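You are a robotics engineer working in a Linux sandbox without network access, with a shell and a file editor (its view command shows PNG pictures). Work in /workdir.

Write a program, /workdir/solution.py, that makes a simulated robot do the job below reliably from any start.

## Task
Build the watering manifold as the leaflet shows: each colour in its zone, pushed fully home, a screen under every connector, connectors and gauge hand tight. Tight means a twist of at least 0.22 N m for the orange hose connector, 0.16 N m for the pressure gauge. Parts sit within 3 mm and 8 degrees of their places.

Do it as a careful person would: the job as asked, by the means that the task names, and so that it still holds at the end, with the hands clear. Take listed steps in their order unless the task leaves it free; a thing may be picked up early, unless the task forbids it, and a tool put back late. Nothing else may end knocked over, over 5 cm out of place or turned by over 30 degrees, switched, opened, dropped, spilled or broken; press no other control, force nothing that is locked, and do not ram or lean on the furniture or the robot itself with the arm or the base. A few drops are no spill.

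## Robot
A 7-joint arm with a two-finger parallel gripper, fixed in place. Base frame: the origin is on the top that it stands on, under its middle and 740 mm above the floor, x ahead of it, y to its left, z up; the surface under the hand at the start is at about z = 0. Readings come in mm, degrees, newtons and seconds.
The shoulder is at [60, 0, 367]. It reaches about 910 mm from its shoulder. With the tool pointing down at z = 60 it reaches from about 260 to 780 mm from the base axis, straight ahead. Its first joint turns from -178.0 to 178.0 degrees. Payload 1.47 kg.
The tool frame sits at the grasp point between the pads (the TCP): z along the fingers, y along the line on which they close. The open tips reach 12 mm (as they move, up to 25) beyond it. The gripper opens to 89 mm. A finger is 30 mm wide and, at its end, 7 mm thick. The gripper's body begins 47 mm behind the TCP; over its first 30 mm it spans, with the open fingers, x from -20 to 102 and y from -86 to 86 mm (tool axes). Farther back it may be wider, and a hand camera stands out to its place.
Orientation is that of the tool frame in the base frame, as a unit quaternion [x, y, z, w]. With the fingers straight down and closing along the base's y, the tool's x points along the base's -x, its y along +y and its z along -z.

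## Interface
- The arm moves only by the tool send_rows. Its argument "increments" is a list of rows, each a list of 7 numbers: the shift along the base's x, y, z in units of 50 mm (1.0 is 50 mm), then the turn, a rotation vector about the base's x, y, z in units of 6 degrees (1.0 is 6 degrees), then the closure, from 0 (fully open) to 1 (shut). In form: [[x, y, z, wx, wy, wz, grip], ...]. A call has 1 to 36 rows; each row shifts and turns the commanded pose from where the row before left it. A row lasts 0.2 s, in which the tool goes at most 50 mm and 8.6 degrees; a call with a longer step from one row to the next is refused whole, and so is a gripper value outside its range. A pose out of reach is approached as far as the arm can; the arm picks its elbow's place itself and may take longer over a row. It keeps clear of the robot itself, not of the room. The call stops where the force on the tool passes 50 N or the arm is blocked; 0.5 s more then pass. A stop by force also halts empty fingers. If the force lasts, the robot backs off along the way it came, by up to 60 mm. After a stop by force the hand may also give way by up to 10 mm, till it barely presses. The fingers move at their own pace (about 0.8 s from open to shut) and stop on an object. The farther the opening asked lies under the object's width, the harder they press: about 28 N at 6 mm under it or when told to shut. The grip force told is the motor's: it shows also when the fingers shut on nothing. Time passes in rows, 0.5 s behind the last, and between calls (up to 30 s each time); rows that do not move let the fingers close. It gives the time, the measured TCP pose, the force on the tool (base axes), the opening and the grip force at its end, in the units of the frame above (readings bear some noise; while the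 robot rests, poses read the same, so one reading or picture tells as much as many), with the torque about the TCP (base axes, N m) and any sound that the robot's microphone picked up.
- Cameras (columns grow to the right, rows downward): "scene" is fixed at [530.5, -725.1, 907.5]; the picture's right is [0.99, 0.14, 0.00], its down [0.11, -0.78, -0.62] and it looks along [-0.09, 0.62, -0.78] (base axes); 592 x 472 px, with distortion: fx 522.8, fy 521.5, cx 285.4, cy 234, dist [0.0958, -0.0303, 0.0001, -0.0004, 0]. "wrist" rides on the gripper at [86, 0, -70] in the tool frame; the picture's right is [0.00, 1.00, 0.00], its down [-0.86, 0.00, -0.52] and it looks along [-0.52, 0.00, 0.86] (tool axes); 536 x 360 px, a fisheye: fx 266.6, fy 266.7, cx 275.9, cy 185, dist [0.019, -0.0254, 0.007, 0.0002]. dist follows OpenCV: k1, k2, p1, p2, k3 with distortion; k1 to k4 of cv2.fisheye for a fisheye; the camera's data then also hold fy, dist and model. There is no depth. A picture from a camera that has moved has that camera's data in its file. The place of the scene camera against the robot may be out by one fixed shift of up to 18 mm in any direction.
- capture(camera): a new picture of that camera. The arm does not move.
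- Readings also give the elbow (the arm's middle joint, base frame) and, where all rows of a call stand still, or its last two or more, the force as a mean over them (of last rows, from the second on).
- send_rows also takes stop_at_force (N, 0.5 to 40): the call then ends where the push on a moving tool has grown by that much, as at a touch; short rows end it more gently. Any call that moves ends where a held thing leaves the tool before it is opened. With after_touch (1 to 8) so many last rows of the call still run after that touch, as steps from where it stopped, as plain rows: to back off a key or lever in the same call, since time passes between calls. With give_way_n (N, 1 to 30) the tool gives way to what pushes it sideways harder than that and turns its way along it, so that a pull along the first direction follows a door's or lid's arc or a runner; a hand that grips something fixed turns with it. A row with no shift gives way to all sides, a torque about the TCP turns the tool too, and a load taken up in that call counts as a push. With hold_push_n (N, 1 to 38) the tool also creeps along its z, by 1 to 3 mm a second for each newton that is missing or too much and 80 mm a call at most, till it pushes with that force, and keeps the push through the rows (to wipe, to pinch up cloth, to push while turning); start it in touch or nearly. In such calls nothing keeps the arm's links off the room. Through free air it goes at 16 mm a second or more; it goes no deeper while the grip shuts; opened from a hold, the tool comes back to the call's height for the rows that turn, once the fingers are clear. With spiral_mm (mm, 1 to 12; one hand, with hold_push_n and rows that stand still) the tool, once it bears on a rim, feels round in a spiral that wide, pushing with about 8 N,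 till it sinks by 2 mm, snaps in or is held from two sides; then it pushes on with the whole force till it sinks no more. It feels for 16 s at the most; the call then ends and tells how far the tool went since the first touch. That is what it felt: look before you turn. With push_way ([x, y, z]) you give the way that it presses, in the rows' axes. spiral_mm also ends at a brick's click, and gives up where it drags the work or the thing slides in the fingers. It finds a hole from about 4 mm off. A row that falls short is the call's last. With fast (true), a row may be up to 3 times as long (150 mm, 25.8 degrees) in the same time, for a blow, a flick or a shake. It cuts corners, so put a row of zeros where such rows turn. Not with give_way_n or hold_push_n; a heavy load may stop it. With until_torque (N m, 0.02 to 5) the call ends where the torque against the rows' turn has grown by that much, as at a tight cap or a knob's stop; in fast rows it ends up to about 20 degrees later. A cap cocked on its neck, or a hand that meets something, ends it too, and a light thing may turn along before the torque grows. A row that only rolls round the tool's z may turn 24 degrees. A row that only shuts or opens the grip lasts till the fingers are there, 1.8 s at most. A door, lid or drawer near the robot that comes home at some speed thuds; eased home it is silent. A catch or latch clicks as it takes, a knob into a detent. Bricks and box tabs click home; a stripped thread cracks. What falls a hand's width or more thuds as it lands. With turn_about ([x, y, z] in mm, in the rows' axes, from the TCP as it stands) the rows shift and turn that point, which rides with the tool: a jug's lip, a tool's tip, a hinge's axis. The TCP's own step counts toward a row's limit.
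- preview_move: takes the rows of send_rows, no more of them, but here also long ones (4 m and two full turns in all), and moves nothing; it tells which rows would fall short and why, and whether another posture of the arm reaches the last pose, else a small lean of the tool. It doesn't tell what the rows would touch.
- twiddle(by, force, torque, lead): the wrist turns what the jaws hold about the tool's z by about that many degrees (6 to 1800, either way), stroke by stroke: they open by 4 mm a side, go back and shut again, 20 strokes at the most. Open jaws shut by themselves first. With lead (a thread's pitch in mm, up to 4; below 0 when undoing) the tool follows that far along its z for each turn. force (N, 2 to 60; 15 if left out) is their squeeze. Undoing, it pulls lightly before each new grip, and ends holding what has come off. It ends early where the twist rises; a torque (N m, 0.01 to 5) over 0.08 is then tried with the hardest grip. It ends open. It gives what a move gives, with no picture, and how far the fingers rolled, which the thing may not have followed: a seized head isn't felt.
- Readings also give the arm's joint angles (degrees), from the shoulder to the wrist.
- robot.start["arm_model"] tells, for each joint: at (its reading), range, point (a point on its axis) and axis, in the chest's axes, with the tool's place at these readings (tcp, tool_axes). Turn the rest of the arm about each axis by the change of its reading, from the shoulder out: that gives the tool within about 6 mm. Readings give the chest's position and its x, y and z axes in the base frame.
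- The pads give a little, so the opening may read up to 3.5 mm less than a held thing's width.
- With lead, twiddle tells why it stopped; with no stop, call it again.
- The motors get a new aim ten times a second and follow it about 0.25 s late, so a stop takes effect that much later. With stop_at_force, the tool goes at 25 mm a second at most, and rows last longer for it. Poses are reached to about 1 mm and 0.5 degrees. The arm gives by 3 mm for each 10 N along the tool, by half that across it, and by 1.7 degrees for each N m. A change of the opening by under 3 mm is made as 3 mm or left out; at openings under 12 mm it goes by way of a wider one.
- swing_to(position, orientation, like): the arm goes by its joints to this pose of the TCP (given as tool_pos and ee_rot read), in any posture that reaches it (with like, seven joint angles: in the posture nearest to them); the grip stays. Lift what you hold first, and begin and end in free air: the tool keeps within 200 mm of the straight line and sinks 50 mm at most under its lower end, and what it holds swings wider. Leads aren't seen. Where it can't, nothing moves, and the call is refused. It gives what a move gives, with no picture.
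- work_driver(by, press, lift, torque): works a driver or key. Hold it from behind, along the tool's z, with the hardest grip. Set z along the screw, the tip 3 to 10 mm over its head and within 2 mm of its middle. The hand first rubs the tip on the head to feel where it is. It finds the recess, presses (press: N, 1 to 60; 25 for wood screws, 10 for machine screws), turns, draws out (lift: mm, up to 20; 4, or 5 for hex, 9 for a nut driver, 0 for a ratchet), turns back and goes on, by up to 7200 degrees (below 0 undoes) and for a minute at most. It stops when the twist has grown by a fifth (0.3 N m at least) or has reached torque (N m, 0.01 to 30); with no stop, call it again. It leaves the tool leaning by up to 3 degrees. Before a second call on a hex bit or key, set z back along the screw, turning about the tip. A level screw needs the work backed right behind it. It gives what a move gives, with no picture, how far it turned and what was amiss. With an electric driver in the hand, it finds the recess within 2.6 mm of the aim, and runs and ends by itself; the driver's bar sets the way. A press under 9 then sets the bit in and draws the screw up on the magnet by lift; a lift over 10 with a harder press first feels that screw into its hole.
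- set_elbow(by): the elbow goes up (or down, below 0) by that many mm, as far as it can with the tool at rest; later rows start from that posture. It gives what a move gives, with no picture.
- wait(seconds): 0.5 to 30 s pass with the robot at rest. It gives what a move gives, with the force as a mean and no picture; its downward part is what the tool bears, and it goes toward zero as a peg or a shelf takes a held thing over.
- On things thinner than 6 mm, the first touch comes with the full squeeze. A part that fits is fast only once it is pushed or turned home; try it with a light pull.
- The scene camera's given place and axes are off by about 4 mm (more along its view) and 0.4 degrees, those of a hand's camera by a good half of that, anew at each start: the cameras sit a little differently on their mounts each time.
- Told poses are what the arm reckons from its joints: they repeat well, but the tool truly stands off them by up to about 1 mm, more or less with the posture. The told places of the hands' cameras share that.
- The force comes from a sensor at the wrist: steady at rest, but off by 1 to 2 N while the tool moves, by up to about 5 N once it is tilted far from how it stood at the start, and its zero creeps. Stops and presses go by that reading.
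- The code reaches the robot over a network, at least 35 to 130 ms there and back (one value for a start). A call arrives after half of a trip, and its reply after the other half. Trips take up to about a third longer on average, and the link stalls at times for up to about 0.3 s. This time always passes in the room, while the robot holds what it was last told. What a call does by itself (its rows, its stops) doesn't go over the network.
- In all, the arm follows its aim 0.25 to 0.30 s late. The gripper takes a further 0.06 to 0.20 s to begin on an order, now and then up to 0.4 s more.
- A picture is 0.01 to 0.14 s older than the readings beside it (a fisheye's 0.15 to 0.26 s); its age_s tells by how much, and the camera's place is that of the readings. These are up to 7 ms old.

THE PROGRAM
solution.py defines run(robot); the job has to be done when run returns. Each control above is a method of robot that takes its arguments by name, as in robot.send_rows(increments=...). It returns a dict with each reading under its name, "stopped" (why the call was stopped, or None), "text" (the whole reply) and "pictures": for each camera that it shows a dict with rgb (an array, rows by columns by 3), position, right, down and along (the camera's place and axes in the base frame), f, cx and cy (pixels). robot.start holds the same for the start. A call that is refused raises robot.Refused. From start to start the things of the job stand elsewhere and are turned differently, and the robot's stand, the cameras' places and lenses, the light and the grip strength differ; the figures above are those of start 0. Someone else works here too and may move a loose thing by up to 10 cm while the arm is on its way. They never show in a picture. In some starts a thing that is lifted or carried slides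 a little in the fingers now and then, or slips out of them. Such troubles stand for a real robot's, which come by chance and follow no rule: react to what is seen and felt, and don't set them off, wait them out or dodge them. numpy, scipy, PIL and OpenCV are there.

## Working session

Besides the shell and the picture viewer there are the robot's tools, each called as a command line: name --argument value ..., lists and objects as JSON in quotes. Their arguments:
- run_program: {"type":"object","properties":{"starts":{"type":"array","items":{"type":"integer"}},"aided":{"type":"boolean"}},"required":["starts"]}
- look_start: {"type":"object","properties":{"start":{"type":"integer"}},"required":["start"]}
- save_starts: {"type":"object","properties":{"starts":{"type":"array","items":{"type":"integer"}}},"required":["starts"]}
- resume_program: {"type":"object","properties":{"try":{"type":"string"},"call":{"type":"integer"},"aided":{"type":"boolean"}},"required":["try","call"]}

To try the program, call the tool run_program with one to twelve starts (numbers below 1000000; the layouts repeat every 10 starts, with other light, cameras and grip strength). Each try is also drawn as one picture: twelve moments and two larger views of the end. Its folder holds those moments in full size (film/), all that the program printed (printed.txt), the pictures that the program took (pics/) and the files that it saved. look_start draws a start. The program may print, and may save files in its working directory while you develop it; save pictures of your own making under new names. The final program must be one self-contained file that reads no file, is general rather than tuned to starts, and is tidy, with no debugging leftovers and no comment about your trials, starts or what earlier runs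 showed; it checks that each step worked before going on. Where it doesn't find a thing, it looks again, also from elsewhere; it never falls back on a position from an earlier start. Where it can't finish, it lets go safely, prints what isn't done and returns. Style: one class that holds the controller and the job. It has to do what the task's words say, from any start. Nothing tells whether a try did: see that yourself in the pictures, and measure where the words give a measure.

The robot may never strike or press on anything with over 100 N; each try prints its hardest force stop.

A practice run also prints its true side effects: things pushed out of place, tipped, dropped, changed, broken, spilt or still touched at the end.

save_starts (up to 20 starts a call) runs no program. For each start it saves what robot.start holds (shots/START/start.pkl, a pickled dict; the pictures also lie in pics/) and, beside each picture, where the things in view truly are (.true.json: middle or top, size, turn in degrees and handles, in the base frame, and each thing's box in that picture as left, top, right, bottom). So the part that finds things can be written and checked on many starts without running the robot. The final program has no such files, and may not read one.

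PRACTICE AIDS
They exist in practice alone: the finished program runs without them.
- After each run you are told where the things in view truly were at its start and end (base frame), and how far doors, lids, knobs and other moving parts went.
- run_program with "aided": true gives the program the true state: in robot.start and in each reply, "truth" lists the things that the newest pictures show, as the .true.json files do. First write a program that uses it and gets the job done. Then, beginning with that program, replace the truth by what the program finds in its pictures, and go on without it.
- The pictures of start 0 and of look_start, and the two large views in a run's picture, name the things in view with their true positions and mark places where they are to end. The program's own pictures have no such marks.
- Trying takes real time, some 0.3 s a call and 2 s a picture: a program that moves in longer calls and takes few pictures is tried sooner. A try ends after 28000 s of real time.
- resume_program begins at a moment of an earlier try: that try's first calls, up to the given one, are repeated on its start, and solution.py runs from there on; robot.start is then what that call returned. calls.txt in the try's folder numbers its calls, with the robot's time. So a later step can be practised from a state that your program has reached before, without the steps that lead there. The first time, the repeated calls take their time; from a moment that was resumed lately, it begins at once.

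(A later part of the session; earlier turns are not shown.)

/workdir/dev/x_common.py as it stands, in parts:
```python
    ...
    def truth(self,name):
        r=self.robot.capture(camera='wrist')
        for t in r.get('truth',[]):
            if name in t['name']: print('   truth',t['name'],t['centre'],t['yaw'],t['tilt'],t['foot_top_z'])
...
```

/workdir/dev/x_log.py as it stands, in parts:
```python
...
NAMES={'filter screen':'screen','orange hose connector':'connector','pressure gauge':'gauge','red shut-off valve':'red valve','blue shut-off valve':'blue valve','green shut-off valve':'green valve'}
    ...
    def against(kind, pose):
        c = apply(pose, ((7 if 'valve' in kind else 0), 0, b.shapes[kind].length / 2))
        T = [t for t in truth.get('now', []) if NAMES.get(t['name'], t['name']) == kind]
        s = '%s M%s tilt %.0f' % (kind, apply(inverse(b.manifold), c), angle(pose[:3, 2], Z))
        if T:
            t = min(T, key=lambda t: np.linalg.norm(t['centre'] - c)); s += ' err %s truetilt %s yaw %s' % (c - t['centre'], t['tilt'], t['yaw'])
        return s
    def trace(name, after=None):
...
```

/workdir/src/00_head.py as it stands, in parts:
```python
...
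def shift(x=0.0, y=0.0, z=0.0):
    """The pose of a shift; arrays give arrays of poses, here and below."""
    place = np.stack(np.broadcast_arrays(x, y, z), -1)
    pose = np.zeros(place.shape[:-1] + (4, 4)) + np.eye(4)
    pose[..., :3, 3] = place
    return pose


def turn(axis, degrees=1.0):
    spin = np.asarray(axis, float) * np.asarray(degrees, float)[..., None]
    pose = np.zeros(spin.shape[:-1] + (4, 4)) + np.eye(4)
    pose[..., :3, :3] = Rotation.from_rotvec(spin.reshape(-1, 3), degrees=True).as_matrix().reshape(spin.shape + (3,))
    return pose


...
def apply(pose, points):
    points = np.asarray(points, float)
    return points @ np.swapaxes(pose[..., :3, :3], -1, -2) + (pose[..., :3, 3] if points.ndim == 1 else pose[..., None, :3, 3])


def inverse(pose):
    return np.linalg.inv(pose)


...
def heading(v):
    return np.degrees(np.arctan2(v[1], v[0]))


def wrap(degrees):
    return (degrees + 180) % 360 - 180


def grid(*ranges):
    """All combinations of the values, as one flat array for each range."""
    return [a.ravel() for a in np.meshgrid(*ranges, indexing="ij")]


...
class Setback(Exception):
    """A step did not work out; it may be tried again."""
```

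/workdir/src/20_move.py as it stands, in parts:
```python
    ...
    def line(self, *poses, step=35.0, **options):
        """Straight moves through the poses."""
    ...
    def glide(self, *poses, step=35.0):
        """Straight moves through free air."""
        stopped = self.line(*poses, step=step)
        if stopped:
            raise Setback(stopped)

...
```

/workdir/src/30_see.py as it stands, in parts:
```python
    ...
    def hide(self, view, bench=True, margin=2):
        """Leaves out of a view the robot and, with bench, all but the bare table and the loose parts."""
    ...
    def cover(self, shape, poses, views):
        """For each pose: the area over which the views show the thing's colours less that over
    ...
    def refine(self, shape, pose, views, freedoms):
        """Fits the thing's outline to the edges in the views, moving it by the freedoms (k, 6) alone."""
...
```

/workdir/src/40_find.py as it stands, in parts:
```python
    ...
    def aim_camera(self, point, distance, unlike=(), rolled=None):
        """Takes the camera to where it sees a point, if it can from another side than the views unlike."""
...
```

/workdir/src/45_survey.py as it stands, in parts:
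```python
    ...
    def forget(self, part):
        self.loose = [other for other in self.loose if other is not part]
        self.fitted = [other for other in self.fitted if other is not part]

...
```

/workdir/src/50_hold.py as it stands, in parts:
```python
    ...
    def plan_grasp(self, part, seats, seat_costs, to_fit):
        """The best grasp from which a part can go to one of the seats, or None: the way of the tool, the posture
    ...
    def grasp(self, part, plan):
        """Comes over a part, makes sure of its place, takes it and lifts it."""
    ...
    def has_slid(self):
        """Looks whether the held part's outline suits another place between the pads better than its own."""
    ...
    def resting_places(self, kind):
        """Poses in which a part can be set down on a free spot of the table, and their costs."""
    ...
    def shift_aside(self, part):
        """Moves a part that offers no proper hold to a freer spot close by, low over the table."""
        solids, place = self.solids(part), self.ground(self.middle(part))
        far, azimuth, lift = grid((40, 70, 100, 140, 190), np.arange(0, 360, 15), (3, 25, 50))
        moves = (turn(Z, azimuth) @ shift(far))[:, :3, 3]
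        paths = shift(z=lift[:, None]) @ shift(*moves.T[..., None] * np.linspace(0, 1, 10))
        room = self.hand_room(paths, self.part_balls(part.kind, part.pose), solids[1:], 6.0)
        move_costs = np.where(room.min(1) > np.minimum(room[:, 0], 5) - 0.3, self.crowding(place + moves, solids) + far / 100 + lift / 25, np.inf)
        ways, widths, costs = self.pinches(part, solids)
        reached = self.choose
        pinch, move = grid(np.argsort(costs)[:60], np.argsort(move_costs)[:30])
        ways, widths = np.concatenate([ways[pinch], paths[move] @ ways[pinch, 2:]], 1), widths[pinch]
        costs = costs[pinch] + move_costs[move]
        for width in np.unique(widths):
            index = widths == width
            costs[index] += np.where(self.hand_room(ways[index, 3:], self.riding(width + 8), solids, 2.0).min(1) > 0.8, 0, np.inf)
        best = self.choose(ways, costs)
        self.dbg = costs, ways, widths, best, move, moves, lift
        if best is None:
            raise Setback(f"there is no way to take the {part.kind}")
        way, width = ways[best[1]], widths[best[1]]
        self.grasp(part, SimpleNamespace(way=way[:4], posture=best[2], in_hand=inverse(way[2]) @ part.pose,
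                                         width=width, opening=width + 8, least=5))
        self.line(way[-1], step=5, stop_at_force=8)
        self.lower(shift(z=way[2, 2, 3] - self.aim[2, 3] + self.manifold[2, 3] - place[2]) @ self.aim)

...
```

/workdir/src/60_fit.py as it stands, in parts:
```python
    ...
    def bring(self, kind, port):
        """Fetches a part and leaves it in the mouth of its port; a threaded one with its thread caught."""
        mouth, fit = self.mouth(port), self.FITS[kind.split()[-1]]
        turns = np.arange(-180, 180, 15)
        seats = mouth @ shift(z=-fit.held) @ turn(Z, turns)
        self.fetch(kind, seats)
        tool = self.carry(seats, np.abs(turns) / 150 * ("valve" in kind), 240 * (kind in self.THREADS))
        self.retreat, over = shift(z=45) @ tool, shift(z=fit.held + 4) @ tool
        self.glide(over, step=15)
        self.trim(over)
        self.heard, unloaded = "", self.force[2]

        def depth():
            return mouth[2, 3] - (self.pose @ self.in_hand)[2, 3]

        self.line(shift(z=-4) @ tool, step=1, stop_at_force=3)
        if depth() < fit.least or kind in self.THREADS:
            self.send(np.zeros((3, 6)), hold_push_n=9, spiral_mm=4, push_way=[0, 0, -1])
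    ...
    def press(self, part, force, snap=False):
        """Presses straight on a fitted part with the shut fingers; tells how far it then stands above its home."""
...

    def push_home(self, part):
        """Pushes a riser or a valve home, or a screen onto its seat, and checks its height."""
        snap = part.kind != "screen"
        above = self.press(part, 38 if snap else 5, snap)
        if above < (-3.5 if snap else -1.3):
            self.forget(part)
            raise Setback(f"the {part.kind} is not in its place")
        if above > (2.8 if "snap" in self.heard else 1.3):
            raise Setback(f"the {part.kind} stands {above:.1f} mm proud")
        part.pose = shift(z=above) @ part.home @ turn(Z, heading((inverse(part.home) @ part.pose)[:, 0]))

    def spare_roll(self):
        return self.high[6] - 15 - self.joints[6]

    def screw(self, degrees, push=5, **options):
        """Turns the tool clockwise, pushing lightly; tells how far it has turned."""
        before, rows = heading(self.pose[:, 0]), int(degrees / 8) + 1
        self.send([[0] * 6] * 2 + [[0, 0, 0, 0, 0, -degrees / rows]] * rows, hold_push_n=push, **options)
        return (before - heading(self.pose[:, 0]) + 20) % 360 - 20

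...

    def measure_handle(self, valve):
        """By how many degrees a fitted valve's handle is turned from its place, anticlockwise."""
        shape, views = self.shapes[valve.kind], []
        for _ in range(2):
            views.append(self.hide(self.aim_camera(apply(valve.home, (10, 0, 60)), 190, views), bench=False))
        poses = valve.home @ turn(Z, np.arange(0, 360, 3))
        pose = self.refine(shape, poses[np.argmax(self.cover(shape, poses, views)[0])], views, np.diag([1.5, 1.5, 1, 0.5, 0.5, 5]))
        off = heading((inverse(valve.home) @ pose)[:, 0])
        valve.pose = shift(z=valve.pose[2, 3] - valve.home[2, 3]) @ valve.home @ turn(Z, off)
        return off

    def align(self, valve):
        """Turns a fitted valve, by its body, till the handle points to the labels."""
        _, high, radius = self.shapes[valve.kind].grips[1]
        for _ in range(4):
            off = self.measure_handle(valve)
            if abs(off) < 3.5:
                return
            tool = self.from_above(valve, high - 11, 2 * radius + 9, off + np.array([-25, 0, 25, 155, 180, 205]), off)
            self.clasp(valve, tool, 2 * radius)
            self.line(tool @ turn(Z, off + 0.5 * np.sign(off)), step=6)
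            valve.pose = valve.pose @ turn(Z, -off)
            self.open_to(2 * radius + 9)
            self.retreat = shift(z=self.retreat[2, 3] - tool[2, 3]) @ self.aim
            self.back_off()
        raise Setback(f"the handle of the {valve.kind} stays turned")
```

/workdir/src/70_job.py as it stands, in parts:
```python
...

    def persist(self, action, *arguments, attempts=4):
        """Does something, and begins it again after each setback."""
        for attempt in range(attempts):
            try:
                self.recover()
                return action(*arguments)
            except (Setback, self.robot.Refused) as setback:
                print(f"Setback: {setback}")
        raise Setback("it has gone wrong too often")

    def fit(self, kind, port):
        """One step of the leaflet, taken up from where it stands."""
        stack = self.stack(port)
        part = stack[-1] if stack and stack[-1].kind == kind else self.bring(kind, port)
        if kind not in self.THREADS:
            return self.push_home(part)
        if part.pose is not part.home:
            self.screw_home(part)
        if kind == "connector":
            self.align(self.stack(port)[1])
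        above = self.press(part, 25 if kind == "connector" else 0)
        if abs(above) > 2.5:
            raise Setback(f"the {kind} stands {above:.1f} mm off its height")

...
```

```bash
cd /workdir; cat src/40_find.py src/45_survey.py; cat dev/x_log.py dev/lg.sh dev/off.py dev/xt.sh dev/mk.sh
```

```text
    # ---------------------------------------------------------------- finding the manifold

    def aim_camera(self, point, distance, unlike=(), rolled=None):
        """Takes the camera to where it sees a point, if it can from another side than the views unlike."""
        slant, around, roll = grid((8, 22, 36, 50), np.arange(0, 360, 45), np.arange(0, 360, 30))
        cameras = shift(*point) @ turn(Z, around) @ turn(Y, slant) @ turn(Z, roll - around) @ shift(z=distance) @ turn(X, 170)
        tools, sights = cameras @ inverse(self.camera), cameras[:, :3, 3] - point
        solids = self.solids()
        blocked = self.distance(point + unit(sights)[:, None] * np.arange(55, distance, 10)[:, None], 0, solids) < 15
        costs = (slant / 30) ** 2 + (angle(tools[:, :3, 2], -Z) / 45) ** 2 + 6 * blocked
        for view in unlike:
            costs += np.maximum(0, 35 - angle(sights, view.pose[:3, 3] - point)) / 5
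        if rolled is not None:
            costs += np.abs(wrap(roll - rolled)) / 20
        room = self.hand_room(tools, self.riding(), solids)
        self.go(tools[:, None], np.where((room > 25) & (self.spare_reach(tools) > 8), costs + np.maximum(0, 50 - room) / 15, np.inf))
        return self.look()

    def pattern(self, marks):
        """A thing known only by some spots on it and around it: (x, y, z, colour, weight)."""
        return SimpleNamespace(points=np.array([m[:3] for m in marks], float), normals=np.tile(Z, (len(marks), 1)),
                               colours=np.array([self.COLOURS.index(m[3]) for m in marks]),
                               areas=np.array([m[4] for m in marks]), profiles=[], middle=np.zeros(3))

    def spot_manifold(self, views):
        """Looks for the row of labels in front of the white pipe: how well it is seen, and its frame."""
        marks = [(x + 23 + dx, self.LABEL_Y + dy, self.LABEL_Z, colour, 1.2)
                 for x, colour in zip(self.PORTS, self.VALVES) for dx in (-2, 2) for dy in (-3, 3)]
        marks += [(x + dx, self.LABEL_Y + dy, self.LABEL_Z, "wood", 0.5) for x in self.PORTS for dx in (-40, 40) for dy in (-6, 6)]
        marks += [(x, y, 0, "wood", 0.5) for x in range(-160, 161, 40) for y in (-65, -80)]
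        marks += [(x, y, 45, "white", 0.6) for x in range(-170, 171, 20) for y in (-8, 4)]
        shape = self.pattern(marks)
        poses = [shift(*place) @ turn(Z, np.arange(0, 360, 3)) @ shift(-x - 23, -self.LABEL_Y, -self.LABEL_Z)
                 for x, colour in zip(self.PORTS, self.VALVES)
                 for place in self.peaks(views, [self.COLOURS.index(colour)], shift(z=self.LABEL_Z), 900, 8, 25)]
        if not poses:
            return 0.0, None
        pose = self.search(shape, np.vstack(poses), views, lambda pose: np.diag([3, 3, 0, 0, 0, 1.5]))
        shown, area = self.cover(shape, pose[None], views)
        return shown[0] / (area[0] + 5), pose

    def find_manifold(self):
        """First roughly, from the scene camera or with the hand turned about; then from close by."""
        for attempt in range(8):
            views = [self.view(self.robot.capture(camera="scene")["pictures"]["scene"]), self.look()]
            seen, pose = max((self.spot_manifold([view]) for view in views), key=lambda found: found[0])
            if seen > 0.4:
                self.manifold = pose
                seen, pose = self.spot_manifold([self.aim_camera(apply(pose, (0, -50, 0)), 360)])
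                if seen > 0.4:
                    self.manifold = pose
                    return
            self.manifold = None
            self.glide(self.aim @ turn(Z, self.random.uniform(-120, 120) / 2 - self.joints[6] / 2) @ shift(z=-15))
        raise Setback("the manifold is not to be seen")

    def calibrate(self, views):
        """Fits the manifold's place and the camera's seat on the hand to the labels' edges in all views."""
        rim = [(x + dx, dy, 1, 0) for x in self.PORTS for dx in range(-25, 14, 4) for dy in (-10.1, 10.1)]
        rim += [(x, dy, 0, 1) for x in (*np.subtract(self.PORTS, 30.2), self.PORTS[3] + 30.2) for dy in range(-6, 7, 2)]
        points = np.array([(x, self.LABEL_Y + dy, self.LABEL_Z) for x, dy, _, _ in rim])
        directions = np.array([(ax, ay, 0) for _, _, ax, ay in rim], float)
        colours = np.full(len(points), self.COLOURS.index("wood"))
        warmth = np.array([[1], [0], [-1]], np.float32)
        rough, x = self.manifold, np.zeros(10)

        def pixels_of(x):
            self.mount = moved(np.eye(4), np.zeros(3), x[:6] * [2, 2, 2, 0.3, 0.3, 0.3])
            self.manifold = moved(rough, rough[:3, 3], np.r_[x[6:9] * [10, 10, 3], 0, 0, 3 * x[9]])
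            for view in views:
                view.pose = view.told @ self.mount
            return np.vstack([self.project(view, apply(self.manifold, points)) for view in views])

        for reach in (7, 6, 5, 4, 3, 2, 1.5):
            pixels_of(x)
            edges = [self.edges(view, apply(self.manifold, points), directions @ self.manifold[:3, :3].T, colours, reach, warmth)
                     for view in views]
            x = self.adjust(pixels_of, edges, x, reach / 3)
        found, across, weight = (np.concatenate(column) for column in zip(*edges))
        error = np.abs(((pixels_of(x) - found) * across).sum(1))
        if (weight * (error < 1.5)).sum() < 250:
            raise Setback("the labels are not seen well enough")

    def measure_leaflet(self, views):
        """Finds the foot of the leaflet, which stands behind the manifold, by its white margin against the table."""
        face = turn(X, -self.LEAFLET_LEAN)
        marks = [(*apply(face, (side * x, 0, z)), "white", 1) for side in (-1, 1) for x in (204, 207) for z in range(5, 60, 6)]
        marks += [(side * x, y, 0, "wood", 1) for side in (-1, 1) for x in (213, 217) for y in range(0, 16, 3)]
        marks += [mark for x in range(-200, 201, 20) for mark in ((*apply(face, (x, 0, 3)), "white", 1), (x, -3, 0, "wood", 1))]
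        x, y, turned = grid(np.arange(-60, 61, 5), np.arange(110, 160, 4), np.arange(-5, 5.1, 1))
        self.leaflet = self.search(self.pattern(marks), self.manifold @ shift(x, y) @ turn(Z, turned), views,
                                   lambda pose: np.diag([3, 3, 0, 0, 0, 0.7]))

    def survey(self):
        """Measures the manifold from four sides, with the hand turned four ways, and finds the parts."""
        self.find_manifold()
        views = []
        for x, rolled in ((-60, 0), (60, 90), (60, 180), (-60, 270)):
            views.append(self.aim_camera(apply(self.manifold, (x, self.LABEL_Y, 15)), 210, views, rolled))
        views += [self.aim_camera(apply(self.manifold, (x, y, 0)), 330) for x, y in self.BENCH]
        views = [self.hide(view, bench=False) for view in views]
        self.manifold = self.spot_manifold(views)[1]
        self.calibrate(views)
        self.measure_leaflet(views)
        self.discover([self.hide(view) for view in views])

    # ---------------------------------------------------------------- finding the parts

    def middle(self, part):
        return apply(part.pose, self.shapes[part.kind].middle)

    def ground(self, place):
        """The point under a place on the table, the holder or the board."""
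        x, y, _ = apply(inverse(self.manifold), place)
        height = 15 if abs(x) < 185 and abs(y) < 50 else 6 if abs(x) < 135 and abs(y + 120) < 25 else 0
        return apply(self.manifold, (x, y, height))

    def best_views(self, place, views):
        """The up to three views that show a place best."""
        around = place + np.stack(grid((-20, 0, 20), (-20, 0, 20), (0,)), 1)
        worth = np.array([np.mean(~view.hidden[self.cells(view, self.project(view, around))]) ** 2
                          / np.linalg.norm(view.pose[:3, 3] - place) for view in views])
        return [views[k] for k in np.argsort(-worth)[:3] if worth[k] >= 0.35 * worth.max()]

    def freedoms(self, pose, level):
        """The ways in which a resting thing's pose is uncertain, by how much; with level, those along the table."""
        ways = [[*4 * X, 0, 0, 0], [*4 * Y, 0, 0, 0], [0, 0, 0, *8 * Z], [0, 0, 0, *12 * pose[:3, 2]]]
        return np.array(ways if level else ways + [[*1.5 * Z, 0, 0, 0], [0, 0, 0, *2 * X], [0, 0, 0, *2 * Y]])

    def identify(self, kind, place, views):
        """A part of a kind, resting near a place in the way that suits the views best."""
        shape, found, odds = self.shapes[kind], [], []
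        for tilt in shape.tilts:
            for roll in shape.rolls if tilt % 180 else (0,):
                headings = np.arange(0, 360, 20) if tilt % 180 or len(shape.rolls) > 1 else np.zeros(1)
                poses = shift(*self.ground(place)) @ turn(Z, headings) @ self.rest(shape, tilt, roll)
                found.append(self.search(shape, poses, views, lambda pose: self.freedoms(pose, True)))
                odds.append(1.0 if tilt == shape.tilts[0] else 0.9)
        pose = found[np.argmax(self.cover(shape, np.array(found), views)[0] * odds)]
        return SimpleNamespace(kind=kind, pose=pose, likeness=self.likeness(shape, pose, views), tries=0)

    def polish(self, part, views):
        """Fits a resting part to the edges in the views; its height and tilt too, if it does not rest flat."""
        shape = self.shapes[part.kind]
        pose, propped = (self.refine(shape, part.pose, views, self.freedoms(part.pose, level)) for level in (True, False))
        if angle(pose[:3, 2], propped[:3, 2]) > 7 or abs(apply(pose, shape.middle)[2] - apply(propped, shape.middle)[2]) > 4:
            pose = propped
        rolls = np.arange(-45, 46, 3)
        lows = np.array([self.lowest(shape, pose @ turn(Z, roll)) for roll in rolls]) - self.manifold[2, 3]
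        part.pose = pose @ turn(Z, rolls[np.argmin(np.abs(rolls) - 9 * np.minimum(lows + 1, 0))])  # no handle in the table
        part.likeness = self.likeness(shape, part.pose, views)
        return part

    def wanted(self, kind):
        """How many parts of a kind are neither fitted, nor held, nor known to lie somewhere."""
        known = self.loose + self.fitted + [self.held] * (self.held is not None)
        return (3 if kind in ("screen", "connector") else 1) - sum(part.kind == kind for part in known)

    def discover(self, views):
        """Looks in the views for the parts that are missing."""
        def free(kind, place):
            return all(self.distance(place[None, None], 0, self.part_solids(part.kind, part.pose))[0] > 0.5 * self.shapes[kind].radius
                       for part in self.loose)

        candidates = []
        for kind, shape in self.shapes.items():
            if self.wanted(kind):
                level = self.manifold @ shift(-40, -60, shape.height)
                colours = [shape.colour] + [self.COLOURS.index("white")] * (kind == "gauge")
                places = [place for place in self.peaks(views, colours, level, 430, 2 * shape.radius, 15) if free(kind, place)]
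                candidates += [self.identify(kind, place, self.best_views(place, views)) for place in places[:4 + self.wanted(kind)]]
        for part in sorted(candidates, key=lambda part: -part.likeness):
            if part.likeness > 0.3 and self.wanted(part.kind) and free(part.kind, self.middle(part)):
                self.loose.append(part)

    def gone(self, part, view):
        """Whether a view shows a part's place well, but not the part."""
        shape = self.shapes[part.kind]
        shown, area = self.cover(shape, part.pose[None], [view])
        near = np.linalg.norm(view.pose[:3, 3] - self.middle(part)) < 300
        return near and area[0] > shape.areas[shape.colours == shape.colour].sum() / 9 and shown[0] < 0.25 * area[0]

    def forget(self, part):
        self.loose = [other for other in self.loose if other is not part]
        self.fitted = [other for other in self.fitted if other is not part]

    def update(self, view):
        """Follows the loose parts that have been moved; one that is not seen again keeps its old place."""
        gone = [part for part in self.loose if self.gone(part, view)]
        for part in gone:
            self.forget(part)
        if gone:
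            self.discover([view])
        for part in gone:
            if self.wanted(part.kind):
                self.loose.append(part)
        return view

    def hunt(self, kind, near):
        """Looks for a missing part: about where it was last, then all over the bench, each time from new sides."""
        spots = [(*apply(inverse(self.manifold), near)[:2], 300)] * 2
        spots += [(x, y, 320) for x, y in self.BENCH]
        spots += [(x, y, 230) for x in (-300, -150, 0, 150, 260) for y in (90, -90, -280)]
        views = []
        for x, y, distance in spots:
            try:
                views.append(self.hide(self.aim_camera(apply(self.manifold, (x, y, 0)), distance, views[-1:])))
            except Setback:
                continue
            self.discover(views[-1:])
            if any(part.kind == kind for part in self.loose):
                return
        raise Setback(f"the {kind} is nowhere to be seen")

    def examine(self, kind):
        """Measures a loose part of a kind from two sides."""
        place = self.pose[:3, 3]
        for _ in range(6):
            if not any(part.kind == kind for part in self.loose):
                self.hunt(kind, place)
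            part = min((part for part in self.loose if part.kind == kind),
                       key=lambda part: abs(apply(inverse(self.manifold), self.middle(part))[1] - 30) + 200 * part.tries)
            place, views = self.middle(part), []
            for distance in (200, 180):
                views.append(self.hide(self.aim_camera(place, distance, views)))
                if self.gone(part, views[-1]):
                    break
            else:
                found = self.polish(self.identify(kind, place, views), views)
                if found.likeness > 0.3 and not any(self.gone(found, view) for view in views):
                    part.pose = found.pose
                    self.update(views[-1])
                    return part
            self.forget(part)
            self.discover(views[-1:])
        raise Setback(f"the {kind} cannot be made out")


# ---- dev logging
import pickle, time, traceback, functools
np.set_printoptions(precision=1, suppress=True, linewidth=200)
NAMES={'filter screen':'screen','orange hose connector':'connector','pressure gauge':'gauge','red shut-off valve':'red valve','blue shut-off valve':'blue valve','green shut-off valve':'green valve'}
def run(robot):
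    import builtins
    b = Builder(robot); rec = []; F = open('log.txt', 'w'); depth = [0]; calls = [0]; out = builtins.print
    def L(*a):
        out('%4d %6.1f' % (calls[0], b.reply['clock']), '  ' * depth[0], *a, file=F); F.flush()
    def P(*a):
        L('!!', *a); out(calls[0], *a)
    globals()['print'] = P
    for name in ('send_rows', 'swing_to', 'wait', 'capture', 'twiddle'):
        def wrapped(f=getattr(robot, name), name=name, **k):
            calls[0] += 1; r = f(**k)
            if name == 'send_rows' and (len(k) > 1 or r['stopped']) or r.get('heard') or r.get('stopped'):
                L('.', name[:4], {a: v for a, v in k.items() if a not in ('increments', 'position', 'like', 'orientation', 'turn_about')}, r['tool_pos'], 'F', r['contact_force'], 'T', r['torque'], 'gap', r['finger_gap'], 'j7', r['joint angles'][6], r.get('heard') or '', str(r['stopped'] or '')[:70])
            return r
        setattr(robot, name, wrapped)
    truth = {}
    def look():
        b.note(robot.wait(seconds=0.5)); r = robot.capture(camera="wrist")
        v = b.view(r["pictures"]["wrist"], b.mount); v.tool, v.gap, v.joints = b.pose, b.gap, b.joints
        rec.append(dict(pic=r["pictures"]["wrist"], tool=b.pose, gap=b.gap, joints=b.joints, truth=r.get("truth"), call=calls[0], M=b.manifold, mount=b.mount, leaflet=b.leaflet,
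                        held=b.held and (b.held.kind, b.in_hand), loose=[(p.kind, p.pose) for p in b.loose], fitted=[(p.kind, p.pose) for p in b.fitted]))
        truth['now'] = r.get('truth') or []
        return v
    b.look = look
    def against(kind, pose):
        c = apply(pose, ((7 if 'valve' in kind else 0), 0, b.shapes[kind].length / 2))
        T = [t for t in truth.get('now', []) if NAMES.get(t['name'], t['name']) == kind]
        s = '%s M%s tilt %.0f' % (kind, apply(inverse(b.manifold), c), angle(pose[:3, 2], Z))
        if T:
            t = min(T, key=lambda t: np.linalg.norm(t['centre'] - c)); s += ' err %s truetilt %s yaw %s' % (c - t['centre'], t['tilt'], t['yaw'])
        return s
    def trace(name, after=None):
        f = getattr(b, name)
        def g(*a, **k):
            L(name, *[x if isinstance(x, (str, int, float)) else getattr(x, 'kind', '') for x in a]); depth[0] += 1
            try:
                r = f(*a, **k)
                if after: L('->', after(r, *a))
                return r
            finally: depth[0] -= 1
        setattr(b, name, g)
    def plan(r, part, *a):
        if not r: return None
        way, q, ih, w, op = r; h = inverse(ih)
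        return 'lean %d b%d s%d w%d+%d room %.1f q %s' % (angle(way[2, :3, 2], -Z), angle(h[:3, 2], -Z), apply(h, (0, 0, b.tip(w)))[2], w, op - w, b.hand_room(way[:3], b.riding(op), b.solids(part)).min(), q.round())
    val = lambda r, *a: round(float(r), 2)
    for name in ('fit', 'hunt', 'set_down', 'bring', 'screw_home', 'align', 'let_go', 'carry', 'drag'):
        if hasattr(b, name): trace(name)
    for name in ('press', 'feel', 'tighten', 'holds_fast', 'measure_handle'): trace(name, val)
    trace('survey', lambda r: '%s %s\n' % (b.between(np.eye(4), b.manifold), b.between(np.eye(4), b.mount)) + ' '.join('%s:%.2f' % (p.kind, p.likeness) for p in b.loose))
    trace('examine', lambda r, *a: against(r.kind, r.pose))
    trace('plan_grasp', plan)
    trace('grasp', lambda r, *a: 'gap %.1f' % b.gap)
    f0 = b.see_held
    def see_held():
        h = b.in_hand; b.look(); L('see_held', b.between(h, b.in_hand), against(b.held.kind, b.pose @ b.in_hand))
    b.see_held = see_held
    t0 = time.process_time()
    try: b.build()
    except Exception: L(traceback.format_exc()); out(traceback.format_exc()[-600:])
    finally:
        pickle.dump(dict(start=robot.start, rec=rec), open('rec.pkl', 'wb'))
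        out('calls', calls[0], 'clock', b.reply['clock'], 'cpu %.0f' % (time.process_time() - t0))
#!/bin/bash
# lg.sh run from to
awk -v a=$2 -v b=$3 '$1>=a && $1<=b' /workdir/runs/$1/log.txt | grep -v "stop_at_force': 4}.*j7 [-0-9.]*  *$" | sed -E "s/stopped in row ([0-9]+): the force on the tool changed.*/S\1/; s/'//g; s/, /,/g; s/ +/ /g; s/hold_push_n/hp/; s/stop_at_force/sf/; s/until_torque/ut/; s/,push_way: \[0,0,-1\]//; s/\. send //" | cut -c1-${4:-170}
# offline harness: Builder on a saved start
import glob,pickle,json,time,numpy as np,cv2,sys
np.set_printoptions(precision=2, suppress=True, linewidth=200)
exec(''.join(open(f).read() for f in sorted(glob.glob('/workdir/src/*.py'))),globals())
class Mock:
    class Refused(Exception): pass
    def __init__(s,n): s.start=pickle.load(open(f'/workdir/shots/{n}/start.pkl','rb'))
def pic(f):
    f=f.replace('.png',''); d=json.load(open(f+'.json')); d['rgb']=cv2.imread(f+'.png')[...,::-1].copy(); return d
def save(f,im): cv2.imwrite(f,np.ascontiguousarray(np.clip(im,0,255).astype(np.uint8)[...,::-1]))
def tile(ims,cols):
    h=max(i.shape[0] for i in ims);w=max(i.shape[1] for i in ims)
    ims=[np.pad(i,((0,h-i.shape[0]),(0,w-i.shape[1]),(0,0))) for i in ims]
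    while len(ims)%cols: ims.append(np.zeros_like(ims[0]))
    return np.vstack([np.hstack(ims[k:k+cols]) for k in range(0,len(ims),cols)])
MT={0:(550,-73,0,-45),1:(550,-73,0,-45),3:(550,-73,0,-45),2:(460,63,-2,180),9:(460,63,-2,180),5:(510,63,-2,180),6:(460,113,-2,180),7:(410,113,-2,180),4:(287,-490,0,-90),8:(352,-125,0,-135)}
def Mtrue(s): m=MT[s%10]; return shift(*m[:3])@turn(Z,m[3])
class Rec:
    class Refused(Exception): pass
    def __init__(s,f):
        d=pickle.load(open(f,'rb')); s.start=d['start']; s.rec=d['rec']
def mkview(b,r):
    v=b.view(r['pic'],b.mount); v.tool,v.gap,v.joints=r['tool'],r['gap'],r['joints']; return v
def dots(im,px,col,sc=1):
    for u,v in px:
        u=int(round((u+.5)*sc-.5));v=int(round((v+.5)*sc-.5))
        if 0<=u<im.shape[1] and 0<=v<im.shape[0]: im[v,u]=col
def plane(b,v,M,xr,yr,z,res):
    xs=np.arange(*xr,res);ys=np.arange(*yr,res)[::-1]
    P=np.stack(np.broadcast_arrays(xs[None,:],ys[:,None],z),-1).astype(float)
    uv=b.project(v,apply(M,P.reshape(-1,3))).reshape(len(ys),len(xs),2).astype(np.float32)
    return cv2.remap(v.rgb,uv[...,0],uv[...,1],cv2.INTER_CUBIC)
import os
def calibrated(s,run='028'):
    R=Rec(f'/workdir/runs/{run}_start{s}/rec.pkl'); b=Builder(R)
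    views=[b.hide(mkview(b,r),bench=False) for r in R.rec[1:11+1]]
    f=f'/workdir/v/cal{run}_{s}.pkl'
    if os.path.exists(f): b.manifold,b.mount=pickle.load(open(f,'rb'))
    else:
        q,b.manifold=b.spot_manifold(views); r0=b.manifold; res=b.calibrate(views); pickle.dump((b.manifold,b.mount),open(f,'wb'))
        print(s,'%.2f'%q,'rough',b.between(Mtrue(s),r0)[[0,1,5]],'fine',b.between(Mtrue(s),b.manifold)[[0,1,2,5]],b.between(np.eye(4),b.mount),res)
    for v in views: v.pose=v.told@b.mount
    b.measure_leaflet(views)
    return R,b,views
NAMES={'filter screen':'screen','orange hose connector':'connector','pressure gauge':'gauge','red shut-off valve':'red valve','blue shut-off valve':'blue valve','green shut-off valve':'green valve'}
def truths(R):
    T={}
    for r in R.rec:
        for t in r['truth'] or []:
            k=NAMES.get(t['name'],t['name'])
            if k in NAMES.values() or 'riser' in k: T[k,tuple(np.round(np.array(t['centre'])/15))]=dict(t,kind=k)
    return list(T.values())
def centre(b,p):
    return apply(p.pose,((7 if 'valve' in p.kind else 0),0,b.shapes[p.kind].length/2))
def overlay(b,v,parts,sc=2,col=(255,0,255)):
    im=cv2.resize(v.rgb,None,fx=sc,fy=sc,interpolation=cv2.INTER_CUBIC)
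    for p in parts:
        pts=b.outline(b.shapes[p.kind],apply(inverse(p.pose),v.pose[:3,3]))[0]
        dots(im,b.project(v,apply(p.pose,pts)),(0,255,255) if 'red' in p.kind or 'purple' in p.kind or p.kind in('screen','connector') else col,sc)
    return im
def crop(b,v,im,P,sc,w=200,h=None):
    h=h or w; c=(b.project(v,P)+.5)*sc; im=np.pad(im,((h,h),(w,w),(0,0))); u=int(np.clip(c[0],0,im.shape[1]-2*w))+w//2; t=int(np.clip(c[1],0,im.shape[0]-2*h))+h//2
    return im[t:t+h,u:u+w].copy()
def restore(R,r,b=None):
    b=b or Builder(R); b.manifold,b.mount,b.leaflet=r['M'],r['mount'],r['leaflet']; b.pose,b.gap,b.joints=r['tool'],r['gap'],r['joints']
    mk=lambda L:[SimpleNamespace(kind=k,pose=p,likeness=1,tries=0) for k,p in L]
    b.loose,b.fitted=mk(r['loose']),mk(r['fitted']); b.held=None
    if r['held']: b.held=SimpleNamespace(kind=r['held'][0],tries=0); b.in_hand=r['held'][1]
    return b
#!/bin/bash
cd /workdir; cat dev/x_t.py - > solution.py; python3 -m py_compile solution.py
#!/bin/bash
cd /workdir; cat src/*.py $@ > solution.py; python3 -m py_compile solution.py && python3 -m pyflakes solution.py 2>/dev/null | head; wc -l solution.py
```

View /workdir/start0/pics/000_scene.png

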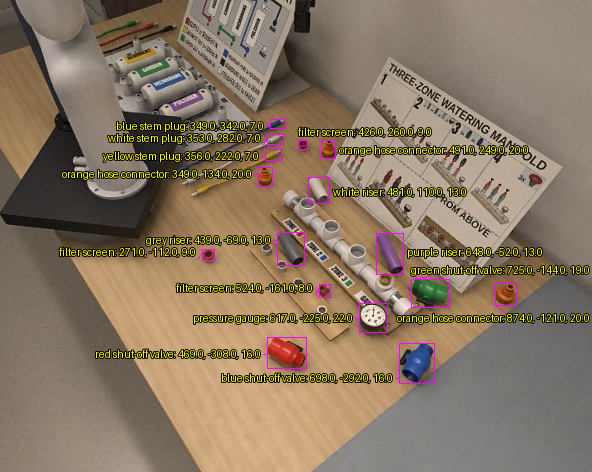

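```bash
cd /workdir; dev/lg.sh 033_start8 100 330 150 | head -120
```

```text
 103 187.8 {hp: 5,ut: 0.12} [267.4,-210.1,108.2] F [1.1,4.3,6.3] T [0.03,0.03,0.04] gap 49.1 j7 127.0 
 104 195.2 {hp: 5} [267.5,-210.3,108.2] F [1.0,4.4,6.2] T [0.04,0.02,0.04] gap 49.1 j7 137.1 
 107 202.1 {sf: 5} [265.4,-210.4,107.1] F [0.3,0.5,0.1] T [-0.05,0.04,0.02] gap 61.2 j7 -122.3 
 111 206.5 {hp: 5,ut: 0.12} [266.5,-210.1,108.9] F [0.4,0.2,0.3] T [-0.01,0.03,-0.13] gap 49.5 j7 12.4 stopped in row 21: the torque grew by the amoun
 112 211.3 {hp: 5} [266.7,-209.9,108.7] F [-1.0,0.1,3.3] T [0.03,0.05,0.28] gap 49.5 j7 21.7 
 115 215.9 {sf: 5} [266.5,-210.0,107.8] F [0.1,0.1,0.1] T [0.0,0.01,0.0] gap 61.2 j7 -57.8 
 118 220.3 tighten 0.23
 119 220.3 {hp: 14} [266.5,-210.3,109.1] F [-4.4,3.4,13.3] T [0.0,0.02,0.3] gap 48.8 j7 -54.4 
 120 222.8 -> 0.3
 122 226.2 press gauge 0
 124 229.7 feel 
 126 231.8 {sf: 3} [266.2,-209.8,128.9] F [-0.1,0.1,0.4] T [-0.01,-0.04,0.01] gap 0.0 j7 -89.4 S10
 126 234.4 -> 0.54
 127 235.4 -> 0.54
 127 235.4 fit white riser 0
 127 235.4 bring white riser 0
 127 235.4 examine white riser
 133 243.3 -> white riser M[-249.1 24.4 13.2] tilt 90 err [ 0.4 -0.6 0.2] truetilt 90 yaw 171.0
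 133 243.3 plan_grasp white riser 
 133 243.3 -> lean 14 b75 s37 w26+16 room 6.9 q [ 12. 31. -1. 117. -22. 40. -52.]
 133 243.3 grasp white riser 
 144 260.4 -> gap 26.9
 144 260.4 carry 0
 148 267.6 see_held [0. 0. 0. 0. 0. 0.] white riser M[-120.2 0.5 130.9] tilt 0 err [ 0.2 0.3 -0.1] truetilt 0 yaw 46.0
 151 269.8 {sf: 3} [450.6,-26.0,113.9] F [-0.5,0.3,1.1] T [0.08,-0.06,0.02] gap 26.9 j7 146.1 S9
 152 272.2 {hp: 9,spiral_mm: 4} [450.1,-25.8,98.1] F [0.0,0.2,1.6] T [0.04,-0.02,0.03] gap 26.9 j7 147.4 stopped in row 3: it sank and bears again,or 
 152 279.8 let_go 
 154 282.6 press white riser 38 True
 159 290.0 feel 
 161 292.1 {sf: 3} [436.3,-40.5,140.6] F [-0.4,0.3,0.8] T [-0.04,-0.02,0.02] gap 0.0 j7 128.0 S9
 161 294.6 -> 1.24
 162 294.6 {hp: 38,give_way_n: 1} [436.5,-40.9,138.9] F [0.0,0.9,37.6] T [-0.06,0.03,-0.02] gap 0.0 j7 127.2 snap 
 165 301.1 feel 
 167 302.4 {sf: 3} [432.5,-40.4,139.6] F [-0.2,0.1,0.8] T [0.0,-0.01,0.0] gap 0.0 j7 127.9 S10
 167 304.9 -> 0.24
 168 306.0 -> 0.24
 168 306.0 fit grey riser 1
 168 306.0 bring grey riser 1
 168 306.0 examine grey riser
 177 318.0 -> grey riser M[-48.1 72.7 13.2] tilt 91 err [0.1 0.4 0.2] truetilt 90 yaw 113.0
 177 318.0 plan_grasp grey riser 
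 177 318.0 -> lean 18 b75 s59 w26+10 room 1.6 q [-17. 31. 3. 116. -8. 51. -43.]
 177 318.0 grasp grey riser 
 186 332.2 -> gap 26.5
 186 332.2 carry 0
 187 332.2 . swin {} [570.3,-40.3,195.6] F [0.1,0.7,1.3] T [-0.09,-0.01,0.01] gap 0.0 j7 -42.6 the held thing left the tool; the commanded pose is now
 187 334.7 !! Setback: the grey riser slipped out of the fingers
 187 334.7 fit grey riser 1
 187 334.7 bring grey riser 1
 187 334.7 examine grey riser
 187 334.7 hunt grey riser 
 196 343.2 -> grey riser M[-204.2 86.8 13.2] tilt 89 err [ 0.7 -0.5 0.2] truetilt 90 yaw 97.0
 196 343.2 plan_grasp grey riser 
 196 343.2 -> lean 14 b75 s52 w26+16 room 7.2 q [-6. 41. 3. 97. -5. 56. -6.]
 196 343.2 grasp grey riser 
 208 361.5 -> gap 26.5
 208 361.5 carry 0
 215 370.7 see_held [0. 0. 0. 0. 0. 0.] grey riser M[-40.4 0.2 137.8] tilt 0 err [ 0.5 0.2 -0.2] truetilt 1 yaw -68.0
 219 373.8 {sf: 3} [374.6,-77.3,113.7] F [0.3,0.6,1.7] T [0.05,0.01,-0.02] gap 26.5 j7 8.9 S25
 219 379.4 let_go 
 221 382.2 press grey riser 38 True
 227 392.1 feel 
 229 394.2 {sf: 3} [380.7,-97.2,154.7] F [0.0,0.3,0.8] T [-0.02,0.02,0.03] gap 0.0 j7 29.1 S10
 229 396.8 -> 1.34
 230 396.8 {hp: 38,give_way_n: 1} [379.9,-97.7,153.2] F [-0.3,-0.6,38.6] T [-0.04,0.07,0.03] gap 0.0 j7 27.2 snap 
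 233 403.2 feel 
 235 404.5 {sf: 3} [377.3,-97.1,153.6] F [0.5,0.2,0.7] T [-0.02,0.06,0.01] gap 0.0 j7 29.8 S9
 235 406.9 -> 0.24
 236 408.0 -> 0.24
 236 408.0 fit purple riser 2
 236 408.0 bring purple riser 2
 236 408.0 examine purple riser
 243 417.9 -> purple riser M[-261.7 -65.7 13.2] tilt 90 err [-0.3 0.1 0.2] truetilt 90 yaw -69.0
 243 417.9 plan_grasp purple riser 
 243 417.9 -> lean 14 b75 s73 w26+16 room 6.9 q [ 12. 36. 4. 107. -5. 53. -2.]
 243 417.9 grasp purple riser 
 254 434.6 -> gap 26.9
 254 434.6 carry 0
 259 442.1 see_held [0. 0. 0. 0. 0. 0.] purple riser M[ 39.9 -0.1 145.5] tilt 0 err [ 0.5 -0.3 0.5] truetilt 180 yaw -109.0
 261 443.3 {sf: 3} [317.0,-171.4,134.5] F [0.4,0.0,0.5] T [-0.01,0.06,0.05] gap 26.9 j7 -146.6 S26
 261 449.1 let_go 
 263 452.1 press purple riser 38 True
 268 460.5 feel 
 270 462.6 {sf: 3} [324.5,-154.0,167.5] F [-0.2,0.4,0.4] T [-0.05,-0.02,0.01] gap 0.0 j7 -137.7 S12
 270 465.6 -> 0.14
 271 465.6 {hp: 38,give_way_n: 1} [323.5,-153.6,167.0] F [0.3,0.0,35.2] T [-0.04,0.0,0.01] gap 0.0 j7 -137.7 
 278 477.1 feel 
 280 478.4 {sf: 3} [321.6,-152.6,168.0] F [0.3,0.1,0.4] T [-0.02,0.01,0.01] gap 0.0 j7 -137.9 S7
 280 480.4 -> 0.64
 281 481.5 -> 0.64
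 281 481.5 fit red valve 0
 281 481.5 bring red valve 0
 281 481.5 examine red valve
 288 489.8 -> red valve M[236. 15. 15.7] tilt 89 err [ 0.2 -0.5 -0.3] truetilt 90 yaw -149.0
 288 489.8 plan_grasp red valve 
 288 489.8 -> lean 10 b89 s30 w38+16 room 7.4 q [-77. 8. 8. 153. 23. 23. 148.]
 288 489.8 grasp red valve 
 300 512.0 !! Setback: the fingers did not shut on the red valve as they should
 301 514.5 fit red valve 0
 301 514.5 bring red valve 0
 301 514.5 examine red valve
 307 522.2 -> red valve M[233.8 15.4 15.9] tilt 90 err [ 0.1 -0.1 -0.1] truetilt 90 yaw -149.0
 307 522.2 plan_grasp red valve 
 307 522.2 -> lean 10 b89 s30 w38+16 room 5.0 q [-79. 8. 10. 154. 24. 22. 147.]
 307 522.2 grasp red valve 
 316 538.1 !! Setback: the fingers did not shut on the red valve as they should
 317 540.6 fit red valve 0
 317 540.6 bring red valve 0
 317 540.6 examine red valve
 323 547.7 -> red valve M[232.1 16.1 15.9] tilt 89 err [ 0.7 -0.5 -0.1] truetilt 90 yaw -149.0
 323 547.7 plan_grasp red valve 
 323 547.7 -> lean 10 b89 s30 w38+10 room 6.0 q [-73. 8. 4. 153. 24. 23. 148.]
 323 547.7 grasp red valve 
```

```bash
cd /workdir; cat dev/t27.py; cat dev/t24.py; cat dev/x_t.py; ls runs | tail -30 | tr '\n' ' '
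```

```text
from off import *
def cases():
    R=Rec('/workdir/runs/032_start6/rec.pkl'); r=[r for r in R.rec if r['call']==277][0]; b=restore(R,r); yield b,[p for p in b.loose if p.kind=='red valve'][0]
    R=Rec('/workdir/runs/033_start2/rec.pkl'); r=[r for r in R.rec if r['call']==520][0]; b=restore(R,r); yield b,[p for p in b.loose if p.kind=='screen'][0]
    for s,kind,xy in ((0,'connector',(263,195)),(9,'purple riser',(-127,-67))):
        R,b,views=calibrated(s); views=[b.hide(v) for v in views[1:]]; b.loose=pickle.load(open(f'../v/loose{s}.pkl','rb')); b.joints=views[-1].joints
        p=min((p for p in b.loose if p.kind==kind),key=lambda p:np.linalg.norm(apply(inverse(b.manifold),b.middle(p))[:2]-xy)); b.polish(p,b.best_views(b.middle(p),views)); yield b,p
class Stop(Exception): pass
for b,p in cases():
    print(p.kind,apply(inverse(b.manifold),b.middle(p)),b.middle(p))
    def g(*a): raise Stop
    b.grasp=g
    for k in range(3):
        t0=time.time()
        try: b.shift_aside(p)
        except (Stop,Setback): pass
        costs,ways,widths,best,move,moves,lift=b.dbg
        if best is None: print('  none',np.isfinite(costs).sum(),costs.min(),'%.1fs'%(time.time()-t0)); continue
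        T=ways[best[1],2]; h=inverse(p.pose)@T; w=widths[best[1]]
        print('  n',np.isfinite(costs).sum(),'cost %.1f %.1f lean %d w %d'%(best[0],costs[best[1]],angle(T[:3,2],-Z),w),'close/axis %d'%angle(h[:3,1],Z),'tilt y %d'%(90-angle(T[:3,1],Z)),'tip',apply(h,(0,0,b.tip(w))).round(),'move',moves[move[best[1]]].round(),lift[move[best[1]]],best[2].round(),'%.1fs'%(time.time()-t0))
from off import *
ims=[]
R=Rec(f'/workdir/runs/033_start8/rec.pkl'); b=None
for r in R.rec:
    if 860<r['call']<940 or r['call'] in range(288,300) or r['call'] in range(365,378):
        b=restore(R,r,b); v=mkview(b,r)
        P=[p for p in b.fitted+b.loose if p.kind==('red valve' if r['call']<300 else 'blue valve')]
        print(r['call'],[(t['yaw']) for t in r['truth'] if 'blue shut' in t['name']])
        im=overlay(b,v,P,2); ims.append(crop(b,v,im,b.middle(P[0]),2,290))
save('../v/a.png',tile(ims,6))
import numpy as np
from scipy.spatial.transform import Rotation
def run(robot):
    last=[robot.start]
    def tr():
        r=robot.capture(camera='wrist'); p=np.array(last[0]['tool_pos'])
        T=[t for t in r['truth'] if np.linalg.norm(np.array(t['centre'][:2])-p[:2])<25 and t['centre'][2]>100]
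        d={t['name'].split()[-1]:(t['yaw'],t['tilt']) for t in T}
        return 'rel %d'%((d['valve'][0]-d['connector'][0])%360)+' '+' '.join('%s %d/%d'%(k[0],*v) for k,v in d.items()) if 'valve' in d and 'connector' in d else str(d)
    def S(tag,rows,g=1,see=True,**k):
        r=robot.send_rows(increments=[[x/50,y/50,z/50,0,0,w/6,g] for x,y,z,w in rows],**k); last[0]=r
        print(tag,r['tool_pos'],'F',r['contact_force'],'Tz',r['torque'][2],'j7',r['joint angles'][6],r.get('heard') or '',(r['stopped'] or '')[11:32],tr() if see else '')
        return r
    def ydir(): return Rotation.from_quat(last[0]['ee_rot']).as_matrix()[:,1]
    #BODY
028_start1 028_start2 028_start3 028_start4 028_start5 028_start6 028_start7 028_start8 028_start9 029_start0 029_start4 029_start5 029_start7 030_start1 030_start2 030_start5 030_start6 031_start1 031_start2 031_start4 031_start5 031_start6 031_start8 032_start6 033_start2 033_start5 033_start8 034_start5 035_start5 036_start5 
```

```bash
cd /workdir; python3 - <<'E'
import re
def sub(f,a,b):
    s=open(f).read(); assert s.count(a)==1,(f,a,s.count(a)); open(f,'w').write(s.replace(a,b))
sub('src/50_hold.py',"        reached = self.choose\n","")
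sub('src/50_hold.py',"        self.dbg = costs, ways, widths, best, move, moves, lift\n","")
sub('src/60_fit.py','''        self.retreat, over = shift(z=45) @ tool, shift(z=fit.held + 4) @ tool
        self.glide(over, step=15)
''','''        if kind != "screen" and self.has_slid():  # a screen is squeezed out of its shape
            raise Setback(f"the {kind} has slid in the fingers")
        self.retreat, over = shift(z=45) @ tool, shift(z=fit.held + 4) @ tool
        if self.line(over, step=4, stop_at_force=4):
            raise Setback(f"the {kind} met something on its way down")
''')
s=open('src/60_fit.py').read()
a=s.index('    def push_home'); b=s.index('    def spare_roll')
s=s[:a]+'''    def push_home(self, part):
        """Pushes a riser or a valve till it snaps in, or a screen onto its seat. What will not go home is taken
        out again. Both ends of a riser look alike, but it snaps in one way up only."""
        snap = part.kind != "screen"
        above = self.press(part, 38 if snap else 5, snap)
        if above < (-3.5 if snap else -1.3):
            self.forget(part)
            raise Setback(f"the {part.kind} is not in its place")
        part.pose = shift(z=above) @ part.home @ turn(Z, heading((inverse(part.home) @ part.pose)[:, 0]))
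        if "snap" in self.heard if snap else above < 1.5:
            return
        if "riser" in part.kind and above < 4:
            self.tops[part.kind] = -Z
        plan = self.plan_grasp(part, *self.resting_places(part.kind), to_fit=False)
        if plan:
            self.grasp(part, plan)
        raise Setback(f"the {part.kind} has not gone home")

'''+s[b:]
a=s.index('    def measure_handle'); b=s.index('    def align')
s=s[:a]+'''    def measure_handle(self, valve):
        """By how many degrees a fitted valve's handle is turned from its place, anticlockwise."""
        shape, views = self.shapes[valve.kind], [self.hide(self.aim_camera(apply(valve.home, 50 * Z), 190, slants=(0,)), bench=False)]
        poses = valve.home @ turn(Z, np.arange(0, 360, 3))
        pose = self.refine(shape, poses[np.argmax(self.cover(shape, poses, views)[0])], views, np.diag([1.5, 1.5, 1, 0.5, 0.5, 5]))
        off = heading((inverse(valve.home) @ pose)[:, 0])
        valve.pose = shift(z=valve.pose[2, 3] - valve.home[2, 3]) @ valve.home @ turn(Z, off)
        return off

'''+s[b:]
open('src/60_fit.py','w').write(s)
sub('src/40_find.py','def aim_camera(self, point, distance, unlike=(), rolled=None):','def aim_camera(self, point, distance, unlike=(), rolled=None, slants=(8, 22, 36, 50)):')
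sub('src/40_find.py','grid((8, 22, 36, 50), np','grid(slants, np')
sub('src/70_job.py','attempts=4','attempts=8')
sub('src/70_job.py','abs(above) > 2.5','abs(above) > 3.5')
s=open('dev/x_log.py').read()
s=s.replace("way, q, ih, w, op = r; h","way, q, ih, w, op = r.way, r.posture, r.in_hand, r.width, r.opening; h")
s=s.replace("'carry', 'drag')","'carry', 'shift_aside')")
a=s.index("    f0 = b.see_held"); c=s.index("    t0 = time.process_time()")
s=s[:a]+"    trace('has_slid', lambda r: '%s %s' % (r, against(b.held.kind, b.pose @ b.in_hand)))\n"+s[c:]
s=s.replace("for name in ('press', 'feel', 'tighten', 'holds_fast', 'measure_handle'): trace(name, val)","""for name in ('press', 'feel', 'tighten', 'holds_fast'): trace(name, val)
    trace('measure_handle', lambda r, v: '%.1f true %s' % (r, [round(wrap(t['yaw'] - heading(b.manifold[:, 0]))) for t in truth['now'] if NAMES.get(t['name']) == v.kind]))""")
open('dev/x_log.py','w').write(s)
E
dev/mk.sh dev/x_log.py
```

```text
1587 solution.py
```

run_program --starts '[8]' --aided true

```text
start 8: the program ran to its end; ended at 513 s after 312 calls; force stops 0; side effects: none; picture: runs/037_start8/film.png
truly, at the start (base frame, mm): filter screen middle [347.0, -229.0, 9.0], turned -79.0 degrees; filter screen middle [119.0, -170.0, 9.0], turned 38.0 degrees; filter screen middle [431.0, 146.0, 9.0], turned 177.0 degrees; white riser middle [545.0, 34.0, 13.0], turned 171.0 degrees; red shut-off valve middle [195.0, -302.0, 16.0], turned -149.0 degrees; orange hose connector middle [361.0, 142.0, 20.0], turned 144.0 degrees; grey riser middle [437.0, -143.0, 13.0], turned 113.0 degrees; blue shut-off valve middle [214.0, 12.0, 16.0], turned -39.0 degrees; orange hose connector middle [691.0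, -65.0, 20.0], turned 76.0 degrees; purple riser middle [491.0, 106.0, 13.0], turned -69.0 degrees; green shut-off valve middle [252.0, -405.0, 16.0], turned -135.0 degrees; orange hose connector middle [278.0, 60.0, 20.0], turned 160.0 degrees; pressure gauge middle [403.0, 38.0, 22.0], turned 53.0 degrees; yellow stem plug middle [495.0, 219.0, 7.0], turned 45.0 degrees; plywood screen holder middle [267.0, -40.0, 13.0], turned -135.0 degrees; yellow tube middle [571.0, 143.0, 5.0]
truly, at the end (base frame, mm): 
57 Setback: the gauge slipped out of the fingers
224 Setback: the grey riser has slid in the fingers
253 Setback: the grey riser slipped out of the fingers
311 Setback: the grey riser has not gone home
311 Setback: the arm cannot get there
311 Setback: the arm cannot get there
311 Setback: the arm cannot get there
311 Setback: the arm cannot get there
311 Setback: the arm cannot get there
311 Giving up: it has gone wrong too often
311 Setback: the arm cannot get there
311 Setback: the arm cannot get there
311 Setback: the arm cannot get there
312 Not done: grey riser at port 2, purple riser at port 3, red valve at port 1, blue valve at port 2, green valve at port 3, screen at port 1, screen at port 2, screen at port 3, connector at port 1, connector at port 2, connector at port 3
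calls 312 clock 513.4 cpu 28
```

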